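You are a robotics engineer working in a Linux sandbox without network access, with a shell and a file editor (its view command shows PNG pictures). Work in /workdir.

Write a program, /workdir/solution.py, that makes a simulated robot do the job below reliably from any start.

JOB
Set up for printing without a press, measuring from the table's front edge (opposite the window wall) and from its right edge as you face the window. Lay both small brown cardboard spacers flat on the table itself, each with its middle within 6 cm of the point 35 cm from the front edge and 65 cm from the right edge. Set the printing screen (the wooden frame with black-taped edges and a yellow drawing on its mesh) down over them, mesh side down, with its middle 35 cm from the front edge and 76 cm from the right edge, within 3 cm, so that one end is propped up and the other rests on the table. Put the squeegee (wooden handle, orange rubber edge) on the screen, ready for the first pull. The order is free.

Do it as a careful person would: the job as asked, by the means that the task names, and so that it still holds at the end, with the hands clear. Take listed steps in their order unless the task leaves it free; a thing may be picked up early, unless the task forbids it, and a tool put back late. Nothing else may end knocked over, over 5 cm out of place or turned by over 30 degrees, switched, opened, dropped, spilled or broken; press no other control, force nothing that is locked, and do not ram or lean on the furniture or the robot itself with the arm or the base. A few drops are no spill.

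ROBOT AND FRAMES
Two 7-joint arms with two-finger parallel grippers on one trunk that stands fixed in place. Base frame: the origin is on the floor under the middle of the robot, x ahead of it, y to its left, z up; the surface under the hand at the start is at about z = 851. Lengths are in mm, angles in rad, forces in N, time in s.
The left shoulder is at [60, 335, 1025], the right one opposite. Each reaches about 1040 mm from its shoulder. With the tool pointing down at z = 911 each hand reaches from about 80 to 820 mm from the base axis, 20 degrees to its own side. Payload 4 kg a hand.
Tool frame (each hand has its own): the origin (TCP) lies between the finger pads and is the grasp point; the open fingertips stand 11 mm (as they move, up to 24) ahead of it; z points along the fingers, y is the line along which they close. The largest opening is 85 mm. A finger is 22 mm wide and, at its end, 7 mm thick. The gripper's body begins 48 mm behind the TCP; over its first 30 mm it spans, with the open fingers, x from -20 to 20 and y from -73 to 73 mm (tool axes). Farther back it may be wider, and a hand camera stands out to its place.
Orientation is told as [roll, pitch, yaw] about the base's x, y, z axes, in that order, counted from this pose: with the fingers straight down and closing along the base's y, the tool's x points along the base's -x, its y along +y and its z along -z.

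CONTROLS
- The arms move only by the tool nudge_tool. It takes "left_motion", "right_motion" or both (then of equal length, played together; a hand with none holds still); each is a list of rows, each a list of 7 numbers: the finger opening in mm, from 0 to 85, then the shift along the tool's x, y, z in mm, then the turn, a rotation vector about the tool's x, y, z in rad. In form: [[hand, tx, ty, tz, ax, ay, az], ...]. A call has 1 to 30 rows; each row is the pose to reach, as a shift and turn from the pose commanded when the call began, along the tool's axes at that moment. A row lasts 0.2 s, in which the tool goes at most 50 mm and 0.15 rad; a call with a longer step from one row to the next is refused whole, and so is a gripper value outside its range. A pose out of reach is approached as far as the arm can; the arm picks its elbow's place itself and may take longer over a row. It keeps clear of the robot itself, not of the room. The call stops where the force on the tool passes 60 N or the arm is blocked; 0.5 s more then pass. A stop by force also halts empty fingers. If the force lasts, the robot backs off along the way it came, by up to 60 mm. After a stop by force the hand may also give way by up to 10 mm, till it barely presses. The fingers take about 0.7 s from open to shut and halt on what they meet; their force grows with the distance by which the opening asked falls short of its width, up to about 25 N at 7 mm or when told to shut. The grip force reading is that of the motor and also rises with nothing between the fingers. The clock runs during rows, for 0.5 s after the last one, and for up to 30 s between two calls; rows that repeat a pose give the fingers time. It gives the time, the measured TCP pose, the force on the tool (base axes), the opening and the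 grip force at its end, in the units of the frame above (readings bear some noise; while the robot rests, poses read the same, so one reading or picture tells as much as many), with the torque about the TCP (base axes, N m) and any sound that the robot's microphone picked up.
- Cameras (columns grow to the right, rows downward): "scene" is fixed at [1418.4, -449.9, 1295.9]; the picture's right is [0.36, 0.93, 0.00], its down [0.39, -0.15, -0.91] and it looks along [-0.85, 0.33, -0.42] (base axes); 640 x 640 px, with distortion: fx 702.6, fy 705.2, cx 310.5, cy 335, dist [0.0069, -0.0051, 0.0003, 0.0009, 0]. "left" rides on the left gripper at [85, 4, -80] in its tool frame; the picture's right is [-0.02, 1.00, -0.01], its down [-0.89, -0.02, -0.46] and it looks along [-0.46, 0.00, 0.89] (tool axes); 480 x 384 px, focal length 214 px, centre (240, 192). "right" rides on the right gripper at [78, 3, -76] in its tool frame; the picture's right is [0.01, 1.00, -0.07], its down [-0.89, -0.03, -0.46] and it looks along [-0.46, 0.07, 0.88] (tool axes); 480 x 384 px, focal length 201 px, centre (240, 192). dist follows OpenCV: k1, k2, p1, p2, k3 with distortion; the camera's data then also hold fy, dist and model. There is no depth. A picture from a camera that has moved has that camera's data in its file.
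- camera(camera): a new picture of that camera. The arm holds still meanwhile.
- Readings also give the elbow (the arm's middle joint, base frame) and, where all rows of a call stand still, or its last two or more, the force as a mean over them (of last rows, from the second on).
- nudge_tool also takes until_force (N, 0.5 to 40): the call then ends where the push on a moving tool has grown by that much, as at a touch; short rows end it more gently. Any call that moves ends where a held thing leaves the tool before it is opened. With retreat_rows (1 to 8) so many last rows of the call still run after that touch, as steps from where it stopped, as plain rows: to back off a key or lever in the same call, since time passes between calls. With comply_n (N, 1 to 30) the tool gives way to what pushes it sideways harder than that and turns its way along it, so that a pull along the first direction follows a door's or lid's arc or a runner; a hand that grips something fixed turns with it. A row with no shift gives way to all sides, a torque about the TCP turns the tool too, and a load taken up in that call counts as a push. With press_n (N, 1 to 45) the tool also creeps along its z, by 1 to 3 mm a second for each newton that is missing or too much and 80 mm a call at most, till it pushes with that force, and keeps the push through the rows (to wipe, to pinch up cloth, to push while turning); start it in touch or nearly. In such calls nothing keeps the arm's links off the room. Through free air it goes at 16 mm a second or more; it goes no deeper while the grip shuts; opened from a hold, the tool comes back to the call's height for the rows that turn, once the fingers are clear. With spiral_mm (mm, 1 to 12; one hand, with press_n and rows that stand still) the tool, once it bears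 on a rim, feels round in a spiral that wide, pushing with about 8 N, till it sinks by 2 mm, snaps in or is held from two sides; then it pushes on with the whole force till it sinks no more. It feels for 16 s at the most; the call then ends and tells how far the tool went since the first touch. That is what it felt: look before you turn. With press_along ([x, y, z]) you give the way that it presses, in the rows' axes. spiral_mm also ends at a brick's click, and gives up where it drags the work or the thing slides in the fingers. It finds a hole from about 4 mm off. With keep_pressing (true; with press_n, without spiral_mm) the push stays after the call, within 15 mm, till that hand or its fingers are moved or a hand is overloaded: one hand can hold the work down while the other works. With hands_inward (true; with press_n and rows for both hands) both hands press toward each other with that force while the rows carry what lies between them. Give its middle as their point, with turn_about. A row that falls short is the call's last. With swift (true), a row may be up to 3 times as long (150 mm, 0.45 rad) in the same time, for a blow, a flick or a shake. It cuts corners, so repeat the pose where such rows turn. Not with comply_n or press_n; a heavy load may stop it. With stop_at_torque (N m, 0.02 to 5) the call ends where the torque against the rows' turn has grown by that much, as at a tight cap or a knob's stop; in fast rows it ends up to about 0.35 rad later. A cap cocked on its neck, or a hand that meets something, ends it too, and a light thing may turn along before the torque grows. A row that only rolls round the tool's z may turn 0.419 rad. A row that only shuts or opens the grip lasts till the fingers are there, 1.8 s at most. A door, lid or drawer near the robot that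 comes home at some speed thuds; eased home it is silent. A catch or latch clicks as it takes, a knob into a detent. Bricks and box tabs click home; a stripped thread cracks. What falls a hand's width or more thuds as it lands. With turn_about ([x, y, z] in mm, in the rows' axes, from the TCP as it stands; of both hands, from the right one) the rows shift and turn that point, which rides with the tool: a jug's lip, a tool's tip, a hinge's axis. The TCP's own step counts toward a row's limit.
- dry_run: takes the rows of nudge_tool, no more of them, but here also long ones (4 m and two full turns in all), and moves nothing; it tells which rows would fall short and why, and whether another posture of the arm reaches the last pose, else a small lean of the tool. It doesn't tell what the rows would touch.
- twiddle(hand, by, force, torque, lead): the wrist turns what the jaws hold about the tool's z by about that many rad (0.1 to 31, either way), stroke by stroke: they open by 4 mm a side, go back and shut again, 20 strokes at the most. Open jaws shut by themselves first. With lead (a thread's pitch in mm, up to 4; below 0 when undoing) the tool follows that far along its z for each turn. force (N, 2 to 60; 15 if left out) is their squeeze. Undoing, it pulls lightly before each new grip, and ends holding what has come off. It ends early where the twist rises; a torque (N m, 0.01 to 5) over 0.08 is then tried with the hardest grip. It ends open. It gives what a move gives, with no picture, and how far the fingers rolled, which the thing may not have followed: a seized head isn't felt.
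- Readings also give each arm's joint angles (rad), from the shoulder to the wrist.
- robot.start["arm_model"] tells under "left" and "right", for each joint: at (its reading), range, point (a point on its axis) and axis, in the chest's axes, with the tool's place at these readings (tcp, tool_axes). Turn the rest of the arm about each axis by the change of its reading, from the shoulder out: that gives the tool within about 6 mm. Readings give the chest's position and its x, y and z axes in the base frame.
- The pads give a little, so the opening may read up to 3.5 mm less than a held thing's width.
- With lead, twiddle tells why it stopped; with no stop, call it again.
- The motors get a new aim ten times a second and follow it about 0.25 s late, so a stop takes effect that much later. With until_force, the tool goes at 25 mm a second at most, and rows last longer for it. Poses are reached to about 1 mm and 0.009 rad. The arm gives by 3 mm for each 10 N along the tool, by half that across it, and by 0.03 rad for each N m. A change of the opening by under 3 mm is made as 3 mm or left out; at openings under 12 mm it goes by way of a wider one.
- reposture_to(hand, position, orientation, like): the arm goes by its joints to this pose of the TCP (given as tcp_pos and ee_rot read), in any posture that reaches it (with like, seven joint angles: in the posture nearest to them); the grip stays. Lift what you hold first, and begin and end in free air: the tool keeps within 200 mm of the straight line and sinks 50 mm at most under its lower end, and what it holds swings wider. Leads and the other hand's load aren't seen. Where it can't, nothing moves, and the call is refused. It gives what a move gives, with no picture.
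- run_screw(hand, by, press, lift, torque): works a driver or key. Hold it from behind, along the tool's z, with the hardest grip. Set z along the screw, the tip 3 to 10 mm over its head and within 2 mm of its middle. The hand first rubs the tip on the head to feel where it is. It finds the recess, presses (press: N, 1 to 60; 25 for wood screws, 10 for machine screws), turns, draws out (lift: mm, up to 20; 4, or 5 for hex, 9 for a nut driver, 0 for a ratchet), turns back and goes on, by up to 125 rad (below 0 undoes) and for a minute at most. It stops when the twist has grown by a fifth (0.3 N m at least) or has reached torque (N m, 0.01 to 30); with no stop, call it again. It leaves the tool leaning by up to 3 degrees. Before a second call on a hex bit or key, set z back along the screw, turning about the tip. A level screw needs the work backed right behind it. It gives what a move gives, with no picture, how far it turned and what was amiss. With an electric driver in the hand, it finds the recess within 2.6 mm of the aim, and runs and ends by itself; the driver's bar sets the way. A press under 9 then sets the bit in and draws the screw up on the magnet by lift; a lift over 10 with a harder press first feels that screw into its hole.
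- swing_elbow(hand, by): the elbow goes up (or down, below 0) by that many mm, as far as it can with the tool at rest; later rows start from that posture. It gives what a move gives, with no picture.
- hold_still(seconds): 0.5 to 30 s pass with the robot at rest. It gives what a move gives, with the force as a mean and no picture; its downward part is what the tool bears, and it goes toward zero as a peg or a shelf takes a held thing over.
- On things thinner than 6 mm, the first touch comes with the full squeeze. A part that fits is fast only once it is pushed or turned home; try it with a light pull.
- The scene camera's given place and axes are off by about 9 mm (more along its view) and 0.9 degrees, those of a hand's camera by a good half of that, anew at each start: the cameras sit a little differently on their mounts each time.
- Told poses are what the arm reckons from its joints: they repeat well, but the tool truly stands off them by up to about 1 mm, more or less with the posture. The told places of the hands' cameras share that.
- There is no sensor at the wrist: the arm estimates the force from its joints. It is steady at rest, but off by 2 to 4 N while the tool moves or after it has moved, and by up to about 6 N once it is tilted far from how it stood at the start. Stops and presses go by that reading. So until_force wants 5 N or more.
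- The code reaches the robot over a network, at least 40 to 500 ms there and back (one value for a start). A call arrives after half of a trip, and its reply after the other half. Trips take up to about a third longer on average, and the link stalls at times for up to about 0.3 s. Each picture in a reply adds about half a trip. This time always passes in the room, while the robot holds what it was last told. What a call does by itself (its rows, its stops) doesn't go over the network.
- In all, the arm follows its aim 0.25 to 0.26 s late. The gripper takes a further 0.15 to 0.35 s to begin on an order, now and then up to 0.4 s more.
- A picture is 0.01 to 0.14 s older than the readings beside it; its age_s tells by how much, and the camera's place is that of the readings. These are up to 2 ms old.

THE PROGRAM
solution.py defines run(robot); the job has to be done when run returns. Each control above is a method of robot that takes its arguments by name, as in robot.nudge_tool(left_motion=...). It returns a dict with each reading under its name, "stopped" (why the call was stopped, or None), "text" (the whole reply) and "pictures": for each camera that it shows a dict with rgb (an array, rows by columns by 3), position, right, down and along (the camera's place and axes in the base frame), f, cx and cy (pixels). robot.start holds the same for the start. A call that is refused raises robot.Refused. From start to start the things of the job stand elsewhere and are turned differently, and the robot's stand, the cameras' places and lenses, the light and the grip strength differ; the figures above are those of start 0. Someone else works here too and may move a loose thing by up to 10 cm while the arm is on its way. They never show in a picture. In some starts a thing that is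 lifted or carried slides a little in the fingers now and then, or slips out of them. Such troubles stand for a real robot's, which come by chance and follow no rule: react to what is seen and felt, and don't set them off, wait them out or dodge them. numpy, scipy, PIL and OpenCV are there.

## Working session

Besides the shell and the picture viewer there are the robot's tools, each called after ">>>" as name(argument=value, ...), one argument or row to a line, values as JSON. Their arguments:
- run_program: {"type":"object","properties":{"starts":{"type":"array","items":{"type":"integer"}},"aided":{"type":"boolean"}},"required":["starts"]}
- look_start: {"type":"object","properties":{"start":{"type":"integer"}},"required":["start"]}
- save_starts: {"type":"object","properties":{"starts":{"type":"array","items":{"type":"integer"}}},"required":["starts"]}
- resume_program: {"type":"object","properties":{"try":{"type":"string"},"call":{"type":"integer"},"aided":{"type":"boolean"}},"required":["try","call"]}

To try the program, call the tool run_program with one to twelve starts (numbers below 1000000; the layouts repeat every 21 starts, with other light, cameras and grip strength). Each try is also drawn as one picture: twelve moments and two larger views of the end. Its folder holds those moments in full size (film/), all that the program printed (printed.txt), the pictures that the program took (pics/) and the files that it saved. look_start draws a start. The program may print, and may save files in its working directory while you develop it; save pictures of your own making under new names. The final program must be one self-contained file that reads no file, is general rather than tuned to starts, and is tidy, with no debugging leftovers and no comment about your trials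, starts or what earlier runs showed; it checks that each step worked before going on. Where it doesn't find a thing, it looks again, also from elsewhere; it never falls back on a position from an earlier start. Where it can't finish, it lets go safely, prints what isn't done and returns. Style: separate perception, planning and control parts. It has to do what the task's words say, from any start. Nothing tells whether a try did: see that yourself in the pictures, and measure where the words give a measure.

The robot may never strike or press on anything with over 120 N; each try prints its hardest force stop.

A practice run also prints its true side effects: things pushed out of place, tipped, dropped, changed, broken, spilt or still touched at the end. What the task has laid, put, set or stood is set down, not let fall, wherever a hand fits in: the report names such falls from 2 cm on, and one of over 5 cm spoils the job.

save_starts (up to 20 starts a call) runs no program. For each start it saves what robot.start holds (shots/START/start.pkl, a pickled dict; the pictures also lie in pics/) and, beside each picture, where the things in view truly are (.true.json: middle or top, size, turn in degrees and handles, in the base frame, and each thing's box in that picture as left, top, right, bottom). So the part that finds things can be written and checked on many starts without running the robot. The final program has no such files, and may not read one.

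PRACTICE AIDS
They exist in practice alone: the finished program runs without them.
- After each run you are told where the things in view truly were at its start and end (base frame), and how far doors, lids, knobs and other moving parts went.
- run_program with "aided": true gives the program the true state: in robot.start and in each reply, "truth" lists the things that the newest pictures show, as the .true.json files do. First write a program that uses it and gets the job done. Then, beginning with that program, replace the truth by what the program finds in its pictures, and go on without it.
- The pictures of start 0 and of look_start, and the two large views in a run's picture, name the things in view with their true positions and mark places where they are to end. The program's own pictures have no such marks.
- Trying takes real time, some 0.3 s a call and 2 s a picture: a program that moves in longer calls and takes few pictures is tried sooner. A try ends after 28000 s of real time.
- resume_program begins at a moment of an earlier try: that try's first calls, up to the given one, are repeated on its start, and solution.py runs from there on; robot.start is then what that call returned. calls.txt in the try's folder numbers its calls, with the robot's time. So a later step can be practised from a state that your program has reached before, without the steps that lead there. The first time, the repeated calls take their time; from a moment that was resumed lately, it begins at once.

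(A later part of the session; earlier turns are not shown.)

```bash
cd /workdir/dev; ls; wc -l src/*; cat src/a_head.py src/b_view.py
```

```text
build.py
common.py
e1.py
e2.py
e3.py
e4.py
e5.py
e6.py
ed.py
hs0.png
lib0.py
load.py
o.txt
o_a.txt
o_b.txt
old_arm0.py
rep.py
sheet0.png
sheet1.png
sheet2.png
sheet3.png
src
sv.py
t_avg.py
t_cal.py
t_col.py
t_det.py
t_mos.py
t_reach.py
t_sp.py
t_tab.py
t_tilt.py
v.png
  117 src/a_head.py
  146 src/b_view.py
   99 src/c_table.py
  209 src/d_things.py
   78 src/e_scene.py
  313 src/f_plan.py
  124 src/g_arm.py
  167 src/h_job.py
 1253 total
"""Sets up a printing screen on two spacers and lays the squeegee on it.

Lengths are in mm and angles in rad. A place is (x, y, yaw) in the base frame.
Table coordinates are u (from the front edge) and v (from the right edge).
A pose is (x, y, z, roll, pitch, yaw); a hand's yaw is unwound along its wrist's travel.
"""
import contextlib
import itertools
from dataclasses import dataclass

import cv2
import numpy as np
from scipy import ndimage
from scipy.optimize import least_squares
from scipy.spatial.transform import Rotation

# The job, as (u, v) and the allowed distance.
SPACER_POINT, SPACER_TOLERANCE = (350.0, 650.0), 60.0
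SCREEN_POINT, SCREEN_TOLERANCE = (350.0, 760.0), 30.0

# The robot.
TABLE_Z_GUESS = 851.0
SIDE = {"left": 1.0, "right": -1.0}
SHOULDER = {hand: np.array([60.0, 335.0 * side, 1025.0]) for hand, side in SIDE.items()}
FINGERS_DOWN = np.diag([-1.0, 1.0, -1.0])
WIDE_OPEN = 85.0


class Unfinished(Exception):
    """The job can't go on."""


# ---------------------------------------------------------------- geometry

PLACE = [0, 1, 5]


def wrap(angle, period=2 * np.pi):
    return (angle + period / 2) % period - period / 2


def heading(angle):
    return np.array([np.cos(angle), np.sin(angle)])


def apart(a, b):
    return np.linalg.norm(np.asarray(a)[..., :2] - np.asarray(b)[..., :2], axis=-1)


def to_base(place, local):
    """Points given in the axes of a place, in base coordinates."""
    return place[:2] + np.asarray(local, float) @ np.array([heading(place[2]), heading(place[2] + np.pi / 2)])


def to_local(place, points):
    return (np.asarray(points, float) - place[:2]) @ np.array([heading(place[2]), heading(place[2] + np.pi / 2)]).T


def lying(place, z):
    """The pose of something that lies level at a place."""
    return np.array([place[0], place[1], z, 0.0, 0.0, place[2]])


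def turn_of(pose):
    return Rotation.from_euler("xyz", pose[..., 3:])


def posed(pose, local):
    """Points given in the axes of a pose, in base coordinates."""
    return pose[:3] + np.asarray(local, float) @ turn_of(pose).as_matrix().T


def riding(poses, local):
    """A pose given in the axes of something that goes through several poses, in base coordinates."""
    angles = (turn_of(poses) * turn_of(local)).as_euler("xyz")
    yaws = poses[:, 5] + local[5]
    angles[:, 2] = yaws + wrap(angles[:, 2] - yaws)
    return np.hstack([poses[:, :3] + turn_of(poses).apply(local[:3]), angles])


def is_near(pose, other, distance, angle, period=2 * np.pi):
    return apart(pose, other) < distance and abs(wrap(pose[5] - other[5], period)) < angle


def raised(pose, by):
    return pose + np.array([0, 0, by, 0, 0, 0])


def tool_axes(pose):
    return turn_of(pose).as_matrix() @ FINGERS_DOWN


def backed_off(pose, by):
    """A hand pose, drawn back along its fingers."""
    return np.concatenate([pose[..., :3] - by * tool_axes(pose)[..., 2], pose[..., 3:]], axis=-1)


def tip_length(opening):
    """How far the fingertips stand ahead of the TCP."""
    return float(np.interp(opening, [0, 20, 38, 45, 60, 72, 85], [24.5, 24.6, 23.4, 22.4, 19.3, 15.9, 11.4]))


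def bearing(hand, point):
    return np.arctan2(point[..., 1] - SHOULDER[hand][1], point[..., 0] - SHOULDER[hand][0])


def outline(place, half):
    return to_base(place, np.array([(1, 1), (-1, 1), (-1, -1), (1, -1)]) * half)


def gap(first, second):
    """The free distance between two rectangles' outlines; below zero where they overlap."""
    sides = np.concatenate([np.diff(first[:3], axis=0), np.diff(second[:3], axis=0)])
    directions = (sides / np.linalg.norm(sides, axis=1, keepdims=True)).T
    a, b = first @ directions, second @ directions
    return max((a.min(axis=0) - b.max(axis=0)).max(), (b.min(axis=0) - a.max(axis=0)).max())


# ---------------------------------------------------------------- perception: cameras

class View:
    """A hand camera's picture; `mount` is the shared correction (shift, turn) of that camera's told place."""

    def __init__(self, picture, pose, opening, mount):
        self.rgb = np.asarray(picture["rgb"], np.float32)
        self.focal, self.centre = picture["f"], np.array([picture["cx"], picture["cy"]]) - 0.5
        self.told_position = np.array(picture["position"], float)
        self.told_axes = np.array([picture["right"], picture["down"], picture["along"]], float).T
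        self.mount = mount
        self.clear = self._beside_gripper(pose, opening)

    def camera(self, mount=None):
        mount = self.mount if mount is None else mount
        return (self.told_position + self.told_axes @ mount[:3],
                self.told_axes @ Rotation.from_rotvec(mount[3:]).as_matrix())

    def project(self, points):
        position, axes = self.camera()
        local = (np.asarray(points, float) - position) @ axes
        return np.clip(self.centre + self.focal * local[..., :2] / np.maximum(local[..., 2:], 1e-3), -1e4, 1e4)

    def on_plane(self, pixels, z, mount=None):
        position, axes = self.camera(mount)
        rays = (pixels - self.centre) / self.focal @ axes[:, :2].T + axes[:, 2]
        return position[:2] + rays[..., :2] * ((z - position[2]) / np.minimum(rays[..., 2], -1e-3))[..., None]

    def sample(self, points):
        """Colours at a 2-D array of points in space, and which of these the picture shows."""
        pixels = self.project(points).astype(np.float32)
        colours = cv2.remap(self.rgb, pixels, None, cv2.INTER_LINEAR, borderMode=cv2.BORDER_REPLICATE)
        return colours, cv2.remap(self.clear, pixels, None, cv2.INTER_NEAREST) > 0

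    def from_above(self, grid, z, slant=1.9):
        """The picture laid on the level plane at z, without what is seen at a shallow angle."""
        colours, seen = self.sample(np.dstack([grid.points, np.full(grid.shape, z)]))
        position = self.camera()[0]
        return colours, seen & (np.linalg.norm(grid.points - position[:2], axis=-1) < slant * (position[2] - z))

    def _beside_gripper(self, pose, opening):
        half, tip = opening / 2, tip_length(opening)
        parts = [[(x, y, z) for x in (-40, 40) for y in (-45, 45) for z in (-60, -95)]]
        for s in (-1, 1):
            pad_end = [(x, s * y, tip + 1) for x in (-12, 12) for y in (half - 1, half + 9)]
            knuckle = [(x, s * y, tip - 32) for x in (-15, 15) for y in (half - 2, half + 22)]
            links = [(x, s * y, z) for x in (-21, 21) for y in (min(half - 6, 15), half + 36) for z in (tip - 50, -80)]
            parts += [pad_end + knuckle, knuckle + links]
        clear = np.ones(self.rgb.shape[:2], np.uint8)
        for part in parts:
            pixels = self.project(pose[:3] + np.array(part) @ tool_axes(pose).T)
            cv2.fillConvexPoly(clear, cv2.convexHull(pixels.astype(np.int32)), 0)
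        margin = 5 if self.mount.any() else 25
        return cv2.erode(clear, np.ones((margin, margin), np.uint8))


class Grid:
    """A level raster: rows run along the base's x, columns along its y."""

    def __init__(self, low, high, step):
        self.low, self.step = np.array(low, float), step
        self.points = np.dstack(np.meshgrid(*(np.arange(a, b, step) for a, b in zip(low, high)), indexing="ij"))
        self.shape = self.points.shape[:2]

    def point(self, cells):
        return self.low + self.step * np.asarray(cells, float)


WORKSPACE = Grid((130, -760), (1150, 760), 2.0)


def log_grey(colours):
    return np.log(colours.mean(axis=-1) + 12)


def warmth(colours):
    """How much yellower than the grey table each spot is; glare stays near zero."""
    return np.log((colours[..., 0] + colours[..., 1] + 24) / (2 * colours[..., 2] + 24))


def blur_within(image, seen, sigma):
    weight = seen.astype(np.float32)
    return cv2.GaussianBlur(image * weight, (0, 0), sigma) / np.maximum(cv2.GaussianBlur(weight, (0, 0), sigma), 1e-3)


def table_grain(view, z):
    """The mottle of the table top as seen from above, and where it is free of things and glare."""
    colours, seen = view.from_above(WORKSPACE, z, slant=1.4)
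    grey, warm = log_grey(colours), cv2.blur(warmth(colours), (5, 5))
    light, warm = grey - np.percentile(grey[seen], 40), warm - np.median(warm[seen])
    seen = ndimage.binary_erosion(seen & (light < 0.65) & (light > -0.55) & (warm < 0.17), iterations=4)
    grain = blur_within(grey, seen, 1.0) - blur_within(grey, seen, 5.0)
    return (np.clip(grain, -0.08, 0.08) * seen).astype(np.float32), seen


def match_grain(views, z, search):
    """Pairs of pixels that show the same spot of the table: a list of (view, pixels, view, pixels)."""
    half, reach = 15, 15 + search
    grains = [table_grain(view, z) for view in views]
    usable = [cv2.blur(seen.astype(np.float32), (2 * half + 1,) * 2) > 0.93 for _, seen in grains]
    lattice = np.zeros(WORKSPACE.shape, bool)
    lattice[reach:-reach:12, reach:-reach:12] = True
    matches = []
    for i, j in itertools.combinations(range(len(views)), 2):
        cells = []
        for r, c in np.argwhere(lattice & usable[i] & usable[j]):
            score = cv2.matchTemplate(grains[j][0][r - reach:r + reach + 1, c - reach:c + reach + 1],
                                      grains[i][0][r - half:r + half + 1, c - half:c + half + 1], cv2.TM_CCOEFF_NORMED)
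            a, b = np.unravel_index(score.argmax(), score.shape)
            if score[a, b] > 0.62 and 0 < a < 2 * search and 0 < b < 2 * search:
                cells.append([(r, c), (r + fine_peak(score[:, b], a) - search, c + fine_peak(score[a], b) - search)])
        if cells:
            points = np.dstack([WORKSPACE.point(cells), np.full((len(cells), 2), z)])
            matches.append((views[i], views[i].project(points[:, 0]), views[j], views[j].project(points[:, 1])))
    return matches


def fine_peak(values, index):
    if not 0 < index < len(values) - 1:
        return float(index)
    before, at, after = values[index - 1:index + 2]
    return index + 0.5 * (before - after) / min(before - 2 * at + after, -1e-9)


def calibrate(views, z, z_doubt, searches):
    """Corrects the views' mount in place so that they agree on the table. Returns its height, or None."""
    mount = views[0].mount
    doubt = np.array([4.0, 4.0, 6.0, 0.008, 0.008, 0.008, z_doubt])
    prior, state = np.append(np.zeros(6), z), np.append(mount, z)
    for search in searches:
        matches = match_grain(views, state[6], search)
        if not matches:
            return None

        def gaps(s):
            return np.concatenate([a.on_plane(pa, s[6], s[:6]) - b.on_plane(pb, s[6], s[:6]) for a, pa, b, pb in matches])

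        for scale in (search, 3.0, 1.5, 1.0):
            weight = 1 / (1 + (gaps(state) ** 2).sum(axis=1, keepdims=True) / (2 * scale) ** 2) / (2 * scale)
            state = least_squares(lambda s: np.append(gaps(s) * weight, (s - prior) / doubt), state, x_scale=doubt).x
        mount[:] = state[:6]
    agreeing = (np.linalg.norm(gaps(state), axis=1) < 2.0).sum()
    DBG('calib', len(gaps(state)), agreeing, np.median(np.linalg.norm(gaps(state), axis=1)).round(2), state[:3].round(1), np.degrees(state[3:6]).round(2), state[6].round(1))
    return state[6] if agreeing >= 40 else None
```

```bash
cd /workdir/dev; cat src/c_table.py src/d_things.py
```

```text
# ---------------------------------------------------------------- perception: the table

def shared_steps(views, z, axis):
    """Where most views see a step in brightness across a base axis. What lies below the table's plane shifts."""
    votes, voters = np.zeros(WORKSPACE.shape), np.zeros(WORKSPACE.shape)
    for view in views:
        colours, seen = view.from_above(WORKSPACE, z)
        seen = ndimage.minimum_filter(seen, 7)
        slope = np.abs(ndimage.gaussian_filter(log_grey(colours), np.roll((0.9, 4.0), axis), np.roll((1, 0), axis)))
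        crest = (slope >= ndimage.maximum_filter1d(slope, 21, axis)) & (slope > 0.012)
        votes += ndimage.maximum_filter1d(crest, 3, axis) & seen
        voters += seen
    return votes / (voters + 1.5)


def shared_grain(views, z):
    """How well the views agree on the mottle at each spot: high on the bare table, low beyond its edges."""
    grains = [table_grain(view, z) for view in views]
    total, power, count = (sum(parts) for parts in zip(*((g, g * g, seen.astype(int)) for g, seen in grains)))
    agreement = cv2.blur(total ** 2 - power, (15, 15)) / (cv2.blur(power * np.maximum(count - 1, 0), (15, 15)) + 1e-5)
    return np.clip(agreement, 0, 1)


def bare_room(views, z):
    """For each spot, how far the bare table stretches around it."""
    return WORKSPACE.step * ndimage.distance_transform_edt(cv2.blur(shared_grain(views, z), (9, 9)) > 0.25)


def rough_table(views, z):
    """The front right corner as a place: two square lines of shared steps with table on their inner side only."""
    steps, grain = [shared_steps(views, z, axis) for axis in (0, 1)], shared_grain(views, z)
    offsets = (np.arange(150.0, 600.0, 2.0), np.arange(-760.0, -250.0, 2.0))
    spans = (np.arange(-550.0, 600.0, 4.0), np.arange(250.0, 950.0, 4.0))

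    def along_lines(image, yaw, axis):
        across, along = np.meshgrid(offsets[axis], spans[axis], indexing="ij")
        points = to_base(np.array([0, 0, yaw]), np.dstack([along, across] if axis else [across, along]))
        cells = ((points - WORKSPACE.low) / WORKSPACE.step)[..., ::-1].astype(np.float32)
        return cv2.remap(image.astype(np.float32), cells, None, cv2.INTER_LINEAR).mean(axis=1)

    def best_line(yaw, axis):
        table = np.pad(along_lines(grain, yaw, axis), 15, mode="edge")
        inner, outer = table[30:], table[:-30]
        score = along_lines(steps[axis], yaw, axis) * (inner + 0.02) / (inner + 3 * outer + 0.08)
        return score.max(), offsets[axis][score.argmax()]

    lines = [(best_line(yaw, 0), best_line(yaw, 1), yaw) for yaw in np.radians(np.arange(-16, 16, 0.2))]
    front, right, yaw = max(lines, key=lambda line: line[0][0] + line[1][0])
    DBG('rough table', round(front[0], 2), round(right[0], 2))
    if min(front[0], right[0]) < 0.1:
        return None
    return np.array([*to_base(np.array([0, 0, yaw]), (front[1], right[1])), yaw])


def edge_points(view, table, z, axis):
    """Exact points of one table edge in one view, from stretches of 40 mm."""
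    across = np.arange(-9.0, 9.1, 0.5)
    starts = np.arange(10.0, 1050.0 if axis == 0 else 620.0, 40.0)
    a, b = np.meshgrid(across, (starts[:, None] + np.arange(0.0, 40.0, 2.0)).ravel())
    points = np.dstack([to_base(table, np.dstack([b, a] if axis else [a, b])), np.full(a.shape, z)])
    colours, seen = view.sample(points)
    seen &= np.linalg.norm(points - view.camera()[0], axis=-1) < 560
    profiles = np.log(colours + 12).reshape(len(starts), -1, len(across), 3).mean(axis=1)
    slopes = ndimage.gaussian_filter1d(profiles, 1.5, axis=1, order=1)
    sees_dark_side = to_local(table, view.camera()[0][:2])[axis] < 0
    slopes = slopes.mean(axis=-1) if sees_dark_side else np.abs(slopes).mean(axis=-1)
    found = []
    for start, slope, whole in zip(starts, slopes, seen.reshape(len(starts), -1).all(axis=1)):
        peak = slope.argmax()
        if whole and slope[peak] > 0.008 and abs(across[peak]) < 6:
            found.append(np.roll((across[0] + 0.5 * fine_peak(slope, peak), start + 19), axis))
    return to_base(table, np.reshape(found, (-1, 2)))


def find_table(views, z):
    """The table's front right corner as a place, whose axes are u and v. None if an edge is unclear."""
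    rough = rough_table(views, z)
    if rough is None:
        return None
    edges = [np.concatenate([edge_points(view, rough, z, axis) for view in views]) for axis in (0, 1)]

    def offsets(table):
        return [to_local(table, edges[axis])[:, axis] for axis in (0, 1)]

    if min(map(len, edges)) < 10:
        return None
    table = least_squares(lambda t: np.concatenate(offsets(t)), rough, loss="cauchy", x_scale=(1, 1, 0.002)).x
    DBG('edges', [(len(o), int((np.abs(o) < 1.5).sum())) for o in offsets(table)])
    return table if min((np.abs(o) < 1.5).sum() for o in offsets(table)) >= 10 else None



def bare_until(view, table, z, u_span, v_span):
    """The v up to which a strip of the table is seen to be free of anything with a sharp edge."""
    u, v = np.meshgrid(np.arange(*u_span, 2.0), np.arange(*v_span, 1.0))
    colours, seen = view.sample(np.dstack([to_base(table, np.dstack([u, v])), np.full(u.shape, z)]))
    sharp = np.abs(ndimage.gaussian_filter(log_grey(colours), 1.5, order=(1, 0))) > 0.07
    return min(v[(sharp | ~seen).sum(axis=1) >= 4, 0], default=v_span[1])

# ---------------------------------------------------------------- perception: the things

BRIGHTER = np.array([1, 1, 1]) / 3
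BROWNER = np.array([1.0, 0.6, -0.9])
LESS_ORANGE = np.array([-1.0, 1.4, -0.3])
EDGE_POINTS = 16
FLAT = (0.02, 1e-4, 1e-4)


@dataclass(frozen=True, eq=False)
class Edge:
    """A straight edge of a thing, across its own axis; its inner side has more of `tint` than its outer."""
    axis: int
    offset: float
    span: tuple
    height: float
    tint: np.ndarray
    is_outline: bool = False


@dataclass(frozen=True, eq=False)
class Kind:
    """What a sort of thing looks like. `paint` lists its bands along its x: (from, to, half length, level)."""
    name: str
    count: int
    half: tuple
    height: float
    symmetry: float
    paint: tuple
    edges: tuple
    cell: float
    least_shown: float
    freedom: tuple


SPACER = Kind(
    "spacer", count=2, half=(32.0, 19.0), height=4.0, symmetry=np.pi,
    paint=((-32, 32, 19, 1.0),),
    edges=(*(Edge(0, s * 32.0, (-13, 13), 4.0, BROWNER) for s in (-1, 1)),
           *(Edge(1, s * 19.0, (-25, 25), 4.0, BROWNER) for s in (-1, 1))),
    cell=3.0, least_shown=0.8, freedom=FLAT)
SQUEEGEE = Kind(
    "squeegee", count=1, half=(53.5, 90.0), height=22.0, symmetry=2 * np.pi,
    paint=((-53, 25, 90, 0.45), (25, 53, 88, 1.0)),
    edges=(*(Edge(1, s * 90.0, (-40, 18), 22.0, BROWNER, is_outline=True) for s in (-1, 1)),
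           Edge(0, -53.5, (-78, 78), 16.0, BROWNER, is_outline=True),
           Edge(0, 25.5, (-78, 78), 22.0, LESS_ORANGE, is_outline=True),
           Edge(0, 53.5, (-78, 78), 14.3, BROWNER)),
    cell=5.0, least_shown=0.7, freedom=(10.0, 0.1, 0.1))
SCREEN = Kind(
    "screen", count=1, half=(154.0, 203.0), height=18.0, symmetry=np.pi,
    paint=((-145, 145, 197, 1.0),),
    edges=(*(Edge(0, s * 145.5, (-150, 150), 18.0, BRIGHTER) for s in (-1, 1)),
           *(Edge(1, s * 197.5, (-85, 85), 18.0, BRIGHTER) for s in (-1, 1))),
    cell=8.0, least_shown=0.5, freedom=(4.0, 0.01, 0.001))
KINDS = (SCREEN, SQUEEGEE, SPACER)


@dataclass(eq=False)
class Sighting:
    """A thing with the pose of the middle of its underside; `shown` is the share of its edges that was seen."""
    kind: Kind
    pose: np.ndarray
    shown: float = 0.0

    @property
    def place(self):
        return self.pose[PLACE]

    @property
    def outline(self):
        return outline(self.place, self.kind.half)


def log_brown(colours):
    """Higher on card than on the table, also where the picture is overexposed or the table glares."""
    return np.log(np.maximum(colours @ BROWNER, 0) + 10)


def contrast_to_table(view, kind, grid, z):
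    """From above, how much each spot stands out from the bare table in the way that a kind does."""
    colours, seen = view.from_above(grid, z + kind.height)
    measure, unit, most = {SPACER: (log_brown, 0.3, 5), SQUEEGEE: (warmth, 1.0, 1.2), SCREEN: (log_grey, 0.6, 1)}[kind]
    light, values = log_grey(colours), measure(colours)
    if seen.any():
        values -= np.median(values[seen & (light <= np.percentile(light[seen], 15) + 0.3)])
    return (np.clip(values / unit, 0, most) * seen).astype(np.float32), seen.astype(np.float32)


def likely_places(view, kind, z, centre, radius):
    """The places where the kind's colour pattern fits the view best, by a masked correlation."""
    rim = 2.5 * kind.cell
    size = kind.cell * np.ceil(np.hypot(*np.add(kind.half, rim)) / kind.cell)
    grid = Grid(centre[:2] - radius - size, centre[:2] + radius + size, kind.cell)
    image, seen = contrast_to_table(view, kind, grid, z)
    stencil = Grid((-size, -size), (size + 1, size + 1), kind.cell)
    yaws = np.arange(-kind.symmetry / 2, kind.symmetry / 2, np.radians(4 if kind is SCREEN else 9))

    def summed(values, weights):
        return cv2.filter2D(values, -1, weights.astype(np.float32), borderType=cv2.BORDER_CONSTANT)

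    scores = []
    for yaw in yaws:
        x, y = np.moveaxis(to_local(np.array([0, 0, yaw]), stencil.points), -1, 0)
        window = (np.abs(x) < kind.half[0] + rim) & (np.abs(y) < kind.half[1] + rim)
        pattern = sum(level * ((x > a) & (x <= b) & (np.abs(y) < half)) for a, b, half, level in kind.paint)
        n = np.maximum(summed(seen, window), 1)
        image_sum, pattern_sum = summed(image, window), summed(seen, pattern)
        both = summed(image, pattern) - image_sum * pattern_sum / n
        image_spread = summed(image ** 2, window) - image_sum ** 2 / n + 0.003 * window.sum()
        pattern_spread = summed(seen, pattern ** 2) - pattern_sum ** 2 / n + 0.003 * window.sum()
        scores.append(both / np.sqrt(np.abs(image_spread * pattern_spread)) * (n > 0.35 * window.sum()))
    best, which = np.max(scores, axis=0), np.argmax(scores, axis=0)
    peaks = np.argwhere((best == ndimage.maximum_filter(best, 9)) & (best > 0.5) & (apart(grid.points, centre) < radius))
    peaks = sorted(map(tuple, peaks), key=lambda cell: -best[cell])[:8 if kind is SPACER else 3]
    return [np.array([*grid.point(cell), yaws[which[cell]]]) for cell in peaks]


def trace_edge(view, edge, pose, search):
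    """Follows an edge near where the pose puts it. Returns its points in sight and how sharp each is."""
    across = edge.offset + np.sign(edge.offset) * np.arange(-search, search + 0.1, 0.5)
    along = np.linspace(*edge.span, EDGE_POINTS)

    def in_space(a, b):
        return posed(pose, np.stack([*((b, a) if edge.axis else (a, b)), np.full(a.shape, edge.height)], axis=-1))

    colours, seen = view.sample(in_space(*np.meshgrid(across, along)))
    drop = -ndimage.gaussian_filter1d(colours @ edge.tint, 2.0, axis=1, order=1, mode="nearest")[seen.all(axis=1)]
    offsets = np.interp([fine_peak(row, row.argmax()) for row in drop], np.arange(len(across)), across)
    return in_space(offsets, along[seen.all(axis=1)]), drop.max(axis=1)


def edge_misses(pose, eye, edge, points):
    """By how much the rays from the eye through these points pass the edge."""
    axes = turn_of(pose).as_matrix()
    origin, rays = (eye - pose[:3]) @ axes, (points - eye) @ axes
    return origin[edge.axis] + rays[:, edge.axis] * (edge.height - origin[2]) / rays[:, 2] - edge.offset


def fit_edges(view, kind, guess, freedom):
    """Refines a pose on the thing's edges. Returns a Sighting, or None if the view doesn't bear it out.

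    `freedom` tells by how much its height and its two tilts may differ from the guess.
    """
    eye, pose = view.camera()[0], guess
    stance = to_local(guess[PLACE], eye[:2])
    edges = [e for e in kind.edges if not e.is_outline
             or np.sign(e.offset) * (stance[e.axis] - e.offset) < 0.15 * (eye[2] - guess[2])]
    doubt = np.array([8.0, 8.0, *freedom, 0.2])
    for search in (2.0 * kind.cell, 6.0, 4.0):
        traces = [trace_edge(view, edge, pose, search) for edge in edges]
        faint = max(1.2, 0.1 * np.percentile(np.concatenate([[0], *(sharp for _, sharp in traces)]), 70))

        def misses(p):
            return [edge_misses(p, eye, edge, points[sharp > faint]) for edge, (points, sharp) in zip(edges, traces)]

        for _ in range(3):
            weight = 1 / np.hypot(1, np.concatenate(misses(pose)) / (search / 3))
            pose = least_squares(lambda p: np.append(weight * np.concatenate(misses(p)), (p - guess) / doubt),
                                 pose, x_scale=doubt, max_nfev=6).x
    distance = np.linalg.norm(eye - pose[:3])
    hits = np.array([(np.abs(miss) < 1.8 + distance / 250).sum() for miss in misses(pose)])
    in_sight = np.array([len(points) for points, _ in traces])
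    if hits.sum() < max(6, 0.75 * in_sight.sum()) or (in_sight - hits).max() > 10:
        return None
    both_ways = all(sum(hit for hit, e in zip(hits, edges) if e.axis == axis) >= 6 for axis in (0, 1))
    return Sighting(kind, pose, hits.sum() / (EDGE_POINTS * len(kind.edges)) * both_ways)


def colours_agree(view, sighting):
    """Whether the colours within the outline, and just around it, are those of its kind."""
    kind = sighting.kind
    x, y = np.meshgrid(*(np.linspace(-half - 10, half + 10, 48) for half in kind.half))
    colours, seen = view.sample(posed(sighting.pose, np.dstack([x, y, np.full(x.shape, 0.8 * kind.height)])))
    bands = [colours[seen & (x > a + 5) & (x < b - 5) & (np.abs(y) < half - 5)] for a, b, half, _ in kind.paint]
    around = colours[seen & ((np.abs(x) > kind.half[0] + 3) | (np.abs(y) > kind.half[1] + 3))]
    if min(map(len, [around, *bands])) < 60:
        return False
    if kind is SCREEN:
        return np.percentile(log_grey(bands[0]), 25) > np.percentile(log_grey(around), 40) + 0.3
    warmer = max(np.median(warmth(band)) for band in bands) - np.median(warmth(around))
    if kind is SQUEEGEE:
        return warmer > 0.15 and np.median(bands[0] @ LESS_ORANGE) > np.median(bands[1] @ LESS_ORANGE) + 18
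    browner = np.median(log_brown(bands[0])) - np.median(log_brown(around))
    return -0.1 < warmer < 0.7 and browner + warmer > 0.15 and np.std(warmth(bands[0])) < 0.11


def borne_out(view, kind, guess):
    """The Sighting of a thing near a guessed pose, if both its edges and its colours are there."""
    sighting = fit_edges(view, kind, guess, kind.freedom)
    return sighting if sighting and sighting.shown >= kind.least_shown and colours_agree(view, sighting) else None


def find_things(view, kind, z):
    """The things of a kind that the view shows lying at about the height z."""
    eye = view.camera()[0]
    places = likely_places(view, kind, z, eye, np.clip(1.4 * (eye[2] - z), 230, 420))
    return distinct(filter(None, (borne_out(view, kind, lying(place, z)) for place in places)))


def distinct(sightings):
    """The best shown sighting of each thing, the best first."""
    kept = []
    for sighting in sorted(sightings, key=lambda s: -s.shown):
        if all(apart(sighting.pose, other.pose) > min(sighting.kind.half) for other in kept):
            kept.append(sighting)
    return kept
```

```bash
cd /workdir/dev; cat src/e_scene.py src/f_plan.py
```

```text
# ---------------------------------------------------------------- perception: the scene

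class Scene:
    """What is known of the table and of the things on it."""

    ZONE = (700.0, 1050.0)

    def __init__(self, table, z):
        self.table, self.z = table, z
        self.bare_until = np.inf
        self.candidates = []
        self.things = []
        self.doubted = set()

    def every(self, kind):
        return [thing for thing in self.things if thing.kind is kind]

    def the(self, kind):
        return self.every(kind)[0]

    def besides(self, thing):
        return [other for other in self.things if other is not thing]

    def on_table(self, u, v, turn=0.0):
        """The pose of something that lies at these table coordinates."""
        return lying([*to_base(self.table, (u, v)), self.table[2] + turn], self.z)

    def coordinates(self, pose):
        return to_local(self.table, pose[:2])

    def is_hidden(self, thing):
        return thing.kind is SPACER and gap(thing.outline, self.the(SCREEN).outline) < 15

    def is_plausible(self, sighting):
        """Rules out look-alikes that lie far off or are part of a larger thing."""
        larger = [thing for thing in self.things if sighting.kind is SPACER and thing.kind is not SPACER]
        return (all(0 < c < limit for c, limit in zip(self.coordinates(sighting.pose), self.ZONE))
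                and all(gap(sighting.outline, thing.outline) > -15 for thing in larger))

    def take_stock(self, views):
        """Adds what further views show, and lists the things that are borne out best. Returns the missing kinds."""
        self.candidates += [s for view in views for kind in KINDS for s in find_things(view, kind, self.z)]
        self.things = []
        for kind in KINDS:
            seen = [s for s in self.candidates if s.kind is kind and self.is_plausible(s)]
            support = {s: sum(other.shown for other in seen if apart(other.pose, s.pose) < 15) for s in distinct(seen)}
            self.things += sorted(support, key=support.get, reverse=True)[:kind.count]
        for thing in self.things:
            thing.pose = lying(thing.place, self.z)
        return [kind for kind in KINDS if len(self.every(kind)) < kind.count]

    def update(self, thing, view):
        """Takes a thing's pose from a view, also if it has been moved. Tells whether the view shows it."""
        sighting = borne_out(view, thing.kind, thing.pose)
        if not sighting or not is_near(sighting.pose, thing.pose, 10, 0.2):
            twins = [other for other in self.besides(thing) if other.kind is thing.kind]
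            seen = [s for s in find_things(view, thing.kind, self.z)
                    if self.is_plausible(s) and all(apart(s.pose, twin.pose) > 20 for twin in twins)]
            sighting = min(seen, key=lambda s: apart(s.pose, thing.pose), default=None)
        if not sighting:
            return False
        DBG('free fit', round(sighting.pose[2] - self.z, 1), np.degrees(sighting.pose[3:5])) if thing.kind is not SPACER else None
        if all(gap(sighting.outline, other.outline) > 0 for other in self.besides(thing)):
            sighting = fit_edges(view, thing.kind, lying(sighting.place, self.z), FLAT) or sighting
        DBG('update', thing.kind.name, 'uv', self.coordinates(sighting.pose), 'by', sighting.pose - thing.pose, 'z', round(sighting.pose[2] - self.z, 1), np.degrees(sighting.pose[3:]), 'shown', round(sighting.shown, 2))
        thing.pose = sighting.pose
        self.doubted.discard(thing)
        return True

    def confirm(self, thing, view):
        """Like update, for a view from close by, which shows too little of the screen to place it anew."""
        if thing.kind is not SCREEN:
            return self.update(thing, view)
        sighting = fit_edges(view, SCREEN, thing.pose, FLAT)
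        DBG('confirm', sighting and (sighting.pose - thing.pose, sighting.shown))
        return sighting is not None and is_near(sighting.pose, thing.pose, 9, 0.05)


# ---------------------------------------------------------------- planning: where the hands can go

WRIST_TO_TCP = 309.5
STRETCH = (300.0, 724.0)
TWIST = (0.1, 5.75)
CAMERA_IN_TOOL = np.array([80.0, 0.0, -78.0])
PARKED = {hand: np.array([430.0, 550.0 * side, 1120.0, 0.0, 0.0, 1.8 * side]) for hand, side in SIDE.items()}

# Overlapping views of the table and its edges, with z counted from the table.
SURVEY = {
    "left": [(400, 380, 230, 0, 0.35, 0.3), (600, 330, 200, 0, 0.25, 1.57), (620, 150, 290, 0, 0.2, 2.4),
             (430, 230, 220, 0, 0.0, 3.14), (450, 150, 140, 0, 0.1, 1.6), (350, 120, 220, 0, 0.2, 0.0)],
    "right": [(400, -420, 230, 0, 0.35, -0.4), (520, -470, 190, 0, 0.25, -1.57), (640, -300, 290, 0, 0.2, -2.4),
              (430, -330, 220, 0, 0.0, -3.14), (420, -150, 140, 0, 0.1, -1.6), (350, -100, 220, 0, 0.2, 0.0)]}
SURVEY_SHIFTS = ((0, 0), (-45, -50), (-20, 50))
SEARCH_POINTS = ((130, 800), (400, 800), (400, 520), (130, 480), (130, 160), (430, 250))
TOUCH_OPENING = 45.0
VIEWING_HEIGHT = {SPACER: 200.0, SQUEEGEE: 240.0, SCREEN: 390.0}


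def stretch(hand, pose):
    return np.linalg.norm(backed_off(pose, WRIST_TO_TCP)[..., :3] - SHOULDER[hand], axis=-1)


def twist(hand, pose):
    return SIDE[hand] * (pose[..., 5] - bearing(hand, pose))


def within_reach(hand, pose):
    length, angle = stretch(hand, pose), twist(hand, pose)
    return (STRETCH[0] < length) & (length < STRETCH[1]) & (TWIST[0] < angle) & (angle < TWIST[1])


def wound(hand, poses):
    """The same poses, with whole turns added so that the first lies on the wrist's travel."""
    turns = twist(hand, np.atleast_2d(poses)[0]) // (2 * np.pi)
    return poses - np.array([0, 0, 0, 0, 0, SIDE[hand] * 2 * np.pi * turns])


def drawn_in(hand, pose):
    """A pose shifted toward the shoulder by as much as the arm's length asks for."""
    wrist = backed_off(pose, WRIST_TO_TCP)[:3] - SHOULDER[hand]
    share = np.sqrt(STRETCH[1] ** 2 - wrist[2] ** 2) / np.linalg.norm(wrist[:2])
    return pose - np.append(max(1 - share, 0) * wrist[:2], np.zeros(4))


def upright_posture(hand, pose):
    """Rough joint angles for a pose with the elbow straight above the arm, from where it moves most freely."""
    return np.array([-SIDE[hand] * bearing(hand, pose), 0.35, 0.0, 1.25, 0.0, 1.55, np.pi - twist(hand, pose)])


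def effort(start, end):
    return apart(start, end) / 10 + 15 * abs(end[5] - start[5])


def viewpoints(target, kind, hand_poses):
    """Pairs of hand and pose whose camera looks down on a thing at the target pose, the best first."""
    options = []
    for hand, quarter, aside in itertools.product(SIDE, range(4), (0.1, 0.3)):
        yaw, height = target[5] + quarter * np.pi / 2, VIEWING_HEIGHT[kind]
        ideal = np.array([*(target[:2] + aside * height * heading(yaw)), target[2] + height, 0.0, 0.3, yaw])
        ideal[:3] -= tool_axes(ideal) @ CAMERA_IN_TOOL
        pose = wound(hand, drawn_in(hand, ideal))
        if TWIST[0] < twist(hand, pose) < TWIST[1] and apart(pose, SHOULDER[hand]) > 230:
            cramped = kind is not SPACER and quarter % 2
            cost = effort(hand_poses[hand], pose) + 2 * apart(pose, ideal) + 150 * aside + 100 * cramped
            options.append((cost, hand, pose))
    return [option[1:] for option in sorted(options, key=lambda option: option[0])]


def touch_pose(hand, room, z):
    """Where a hand's open fingertips meet the table with the most bare room around them."""
    distance = apart(WORKSPACE.points, SHOULDER[hand])
    room = room * ((distance > 330) & (distance < 640) & (SIDE[hand] * WORKSPACE.points[..., 1] > -180))
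    point = WORKSPACE.point(np.unravel_index(room.argmax(), room.shape))
    DBG('touch spot', hand, point, room.max())
    return lying([*point, bearing(hand, point) + SIDE[hand]], z + tip_length(TOUCH_OPENING))


# ---------------------------------------------------------------- planning: moving one thing

HOVER = 40.0
FINGER_HALF_WIDTH = 11.0
BAR_WIDTH = 29.0
MESH_HEIGHT = 2.0


@dataclass(frozen=True)
class Grip:
    """How a kind of thing is held. Spots, yaw and roll place the hand in the thing's axes."""
    opening: float
    width: float
    squeeze: float
    spots: tuple
    yaw: float
    roll: float
    leans: tuple
    tip_height: float
    clearance: float
    landing_force: float


GRIPS = {
    SPACER: Grip(opening=46.0, width=38.0, squeeze=36.0, spots=((0, 0), (14, 0), (-14, 0)), yaw=0.0, roll=0.0,
                 leans=(0.0, 0.15, -0.15, 0.3, -0.3, 0.45, -0.45), tip_height=0.0, clearance=9.0, landing_force=6.0),
    SQUEEGEE: Grip(opening=85.0, width=79.5, squeeze=60.0, spots=((-13.5, 0), (-13.5, 20), (-13.5, -20)),
                   yaw=-np.pi / 2, roll=0.07, leans=(0.0,), tip_height=12.2, clearance=14.0, landing_force=6.0),
    SCREEN: Grip(opening=50.0, width=BAR_WIDTH, squeeze=0.0, spots=((-140, 0), (140, 0)), yaw=np.pi / 2, roll=0.0,
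                 leans=(0.0, 0.35, -0.35, 0.5, -0.5), tip_height=3.3, clearance=22.0, landing_force=12.0)}


@dataclass
class Transfer:
    """One hand's way with a thing: from the grasp along the raised path to the release."""
    thing: Sighting
    goal: np.ndarray
    hand: str
    grasp: np.ndarray
    path: np.ndarray
    release: np.ndarray
    outcome: np.ndarray

    def starts_like(self, other):
        difference = np.abs(self.grasp - other.grasp)
        return self.hand == other.hand and difference[:3].max() < 5 and difference[3:].max() < 0.06


def obstacles(things):
    """The outlines of what stands up from the table, each with the height of its top."""
    found = []
    for thing in things:
        (x, y), half = thing.kind.half, BAR_WIDTH / 2
        parts = [((0, 0), (x, y))]
        if thing.kind is SCREEN:
            parts = [bar for s in (-1, 1) for bar in (((s * (x - half), 0), (half, y)), ((0, s * (y - half)), (x, half)))]
        for middle, size in parts:
            corners = posed(thing.pose, [(*c, thing.kind.height) for c in outline(np.array([*middle, 0]), size)])
            found.append((corners[:, :2], corners[:, 2].max()))
    return found


def fingers_fit(pose, opening, in_the_way):
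    """Whether both open fingers get to a pose without meeting one of the obstacles."""
    for side, (other, top) in itertools.product((-1, 1), in_the_way):
        tip = pose[:3] + tool_axes(pose) @ (0, side * opening / 2, tip_length(opening))
        half = 4 + 0.25 * (top - tip[2])
        middle = tip[:2] + side * half * heading(pose[5] + np.pi / 2)
        size = (FINGER_HALF_WIDTH + abs(pose[4]) * max(top - tip[2], 0), half)
        if tip[2] < top + 3 and gap(outline(np.append(middle, pose[5]), size), other) < 2:
            return False
    return True


def grasps(thing, in_the_way):
    """Hand poses in the thing's axes for which the fingers have room, each with a cost."""
    grip = GRIPS[thing.kind]
    for spot, way, lean in itertools.product(grip.spots, (1, -1), grip.leans):
        yaw = grip.yaw + (0 if way > 0 else np.pi)
        tips = np.append(spot - 7 * np.sign(lean) * heading(yaw), grip.tip_height + FINGER_HALF_WIDTH * abs(np.sin(lean)))
        local = backed_off(np.array([*tips, way * grip.roll, lean, yaw]), tip_length(grip.width))
        if fingers_fit(riding(thing.pose[None], local)[0], grip.opening, in_the_way):
            yield local, 500 * abs(lean) + 8 * abs(np.dot(spot, heading(yaw)))


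def routes(scene, thing, goal):
    """Rows of level poses from a thing to its goal, straight or along the table's axes.

    The screen is always drawn into line with its goal first, and turns no more than it has to.
    """
    start, period = lying(thing.place, scene.z), thing.kind.symmetry
    (u0, v0), (u1, v1) = scene.coordinates(start), scene.coordinates(goal)
    bends, extra_turns = [(u1, v0), (u0, v1), ((u0 + u1) / 2, (v0 + v1) / 2)], (0, -period, period)
    if thing.kind is SCREEN:
        bends, extra_turns = bends[:1], extra_turns[:1]
    for bend, extra in itertools.product(bends, extra_turns):
        end = lying([*goal[:2], start[5] + wrap(goal[5] - start[5], period) + extra], scene.z)
        middle = scene.on_table(*bend)
        first, second = apart(start, middle) + 1, apart(middle, end) + 1
        middle[5] = end[5] if thing.kind is SCREEN else (start[5] * second + end[5] * first) / (first + second)
        legs = [np.linspace(a, b, int(max(apart(a, b) / 28, abs(b[5] - a[5]) / 0.12)) + 2)
                for a, b in ((start, middle), (middle, end))]
        yield np.concatenate([legs[0], legs[1][1:]])


def ground_along(scene, thing, route, in_the_way):
    """For each pose of a route, the top of the highest thing that the load or the fingers pass over."""
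    size = np.add(thing.kind.half, 12)
    return np.array([max((top for other, top in in_the_way if gap(outline(pose[PLACE], size), other) < 0), default=scene.z)
                     for pose in route])


def plan_transfer(scene, thing, goal, hand_poses, failed_grasps):
    """The Transfer that takes a thing to its goal, or else as far toward it as one hand reaches. None if none does."""
    in_the_way = obstacles(scene.besides(thing))
    usable_grasps = list(grasps(thing, in_the_way))
    highest_stop = scene.z + (SPACER.height + 1 if thing.kind is SCREEN else 1)
    options = []
    for route in routes(scene, thing, goal):
        ground = ground_along(scene, thing, route, in_the_way)
        lift = max(ground.max(), thing.pose[2], goal[2]) + GRIPS[thing.kind].clearance - scene.z
        travelled = np.append(0, np.cumsum([effort(a, b) for a, b in zip(route, route[1:])]))
        for hand, (local, awkwardness) in itertools.product(SIDE, usable_grasps):
            poses = wound(hand, riding(np.vstack([thing.pose, raised(route, lift)]), local))
            grasp, path = poses[0], poses[1:]
            reached = np.logical_and.accumulate(within_reach(hand, np.vstack([backed_off(grasp, HOVER), poses])))[2:]
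            stops = np.flatnonzero(reached & (reached[-1] | (ground < highest_stop) & (travelled > 3)))
            if len(stops):
                last = stops[-1]
                rest = goal[2] - scene.z if reached[-1] else 0.0
                cost = (awkwardness + effort(hand_poses[hand], grasp) + travelled[-1] + 10 * lift
                        + 1000 * (not reached[-1]) + 20 * (travelled[-1] - travelled[last])
                        + 150 * sum(is_near(grasp, failed, 10, 0.3) for failed in failed_grasps))
                options.append((cost, Transfer(thing, goal, hand, grasp, path[:last + 1],
                                               raised(path[last], rest - lift), raised(route[last], rest))))
    return min(options, key=lambda option: option[0])[1] if options else None


# ---------------------------------------------------------------- planning: the job

SPACER_PITCH = 78.0
SCREEN_GIVE = 0.6 * SCREEN_TOLERANCE
SQUEEGEE_START = 70.0


def spacer_goals(scene):
    """The spacers lie in a row across the screen's end; the farther place comes first."""
    return [scene.on_table(SPACER_POINT[0] + side * SPACER_PITCH / 2, SPACER_POINT[1]) for side in (1, -1)]


def screen_goal(scene):
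    """The screen uses part of its tolerance to keep off whatever lies beyond its low end."""
    u, v = SCREEN_POINT
    v = np.clip(scene.bare_until - SCREEN.half[1] - 4, v - SCREEN_GIVE, v)
    return raised(scene.on_table(u, v), 0.7 * SPACER.height)


def squeegee_goal(scene):
    """Across the mesh at the screen's low end, with the rubber edge toward the drawing."""
    u, v = scene.coordinates(scene.the(SCREEN).pose)
    return raised(scene.on_table(u, v + SQUEEGEE_START, -np.pi / 2), 0.5 * SPACER.height + MESH_HEIGHT)


def lies_at(thing, goal):
    distance, angle = {SPACER: (6.0, 0.2), SCREEN: (6.0, 0.04), SQUEEGEE: (20.0, 0.15)}[thing.kind]
    return is_near(thing.pose, goal, distance, angle, thing.kind.symmetry)


def stray_spacers(scene):
    return [spacer for spacer in scene.every(SPACER)
            if spacer in scene.doubted or not any(lies_at(spacer, goal) for goal in spacer_goals(scene))]


def is_propped(scene):
    """Whether the screen's middle stands as much above the table as it does with one end on the spacers."""
    return scene.the(SCREEN).pose[2] - scene.z > 0.45 * SPACER.height


def is_free(scene, thing, pose, margin):
    return all(gap(outline(pose[PLACE], thing.kind.half), other.outline) > margin for other in scene.besides(thing))


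def squeegee_aside(scene):
    """Moves that put the squeegee along the front edge, out of the screen's way."""
    squeegee = scene.the(SQUEEGEE)
    turn = np.pi * round((squeegee.pose[5] - scene.table[2]) / np.pi)
    goals = [scene.on_table(80, v, turn) for v in (480, 400, 560, 320, 640, 240, 720, 160, 800)]
    return [(squeegee, goal) for goal in goals if is_free(scene, squeegee, goal, 30)]


def screen_to(scene, goal):
    """The move of the screen to a goal or, while the squeegee is in its way, those that clear it."""
    screen, squeegee = scene.the(SCREEN), scene.the(SQUEEGEE)
    room = min(gap(outline(pose[PLACE], SCREEN.half), squeegee.outline) for pose in next(routes(scene, screen, goal)))
    return [(screen, goal)] if room > 40 else squeegee_aside(scene)


def screen_aside(scene):
    """Moves that take the screen off the spacers' places."""
    goals = [scene.on_table(u, v) for v in (330, 280, 230) for u in (SCREEN_POINT[0], SCREEN_POINT[0] + 60)]
    return [move for goal in goals for move in screen_to(scene, goal)
            if all(gap(outline(goal[PLACE], SCREEN.half), spacer.outline) > 25 for spacer in scene.every(SPACER))]


def not_done(scene):
    """The parts of the job that the scene doesn't show as done."""
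    checks = {SPACER: not stray_spacers(scene),
              SCREEN: lies_at(scene.the(SCREEN), screen_goal(scene)),
              SQUEEGEE: lies_at(scene.the(SQUEEGEE), squeegee_goal(scene))}
    return [kind for kind, done in checks.items() if not done]


def useful_moves(scene):
    """Pairs of thing and goal that would bring the job on, the best first."""
    screen, due = scene.the(SCREEN), not_done(scene)[0]
    if due is SQUEEGEE:
        return [(scene.the(SQUEEGEE), squeegee_goal(scene))] + squeegee_aside(scene)
    if due is SCREEN:
        return screen_to(scene, screen_goal(scene))
    if any(gap(outline(goal[PLACE], SPACER.half), screen.outline) < 20 for goal in spacer_goals(scene)):
        return screen_aside(scene)
    moves = [(spacer, goal) for goal in spacer_goals(scene)
             for spacer in sorted(stray_spacers(scene), key=lambda s: apart(s.pose, goal)) if is_free(scene, spacer, goal, 4)]
    return moves + squeegee_aside(scene) + screen_aside(scene)


def next_transfer(scene, hand_poses, failed_grasps):
    for thing, goal in useful_moves(scene):
        transfer = None if lies_at(thing, goal) else plan_transfer(scene, thing, goal, hand_poses, failed_grasps)
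        if transfer:
            return transfer
    raise Unfinished("no hand can take what has to be moved next")
```

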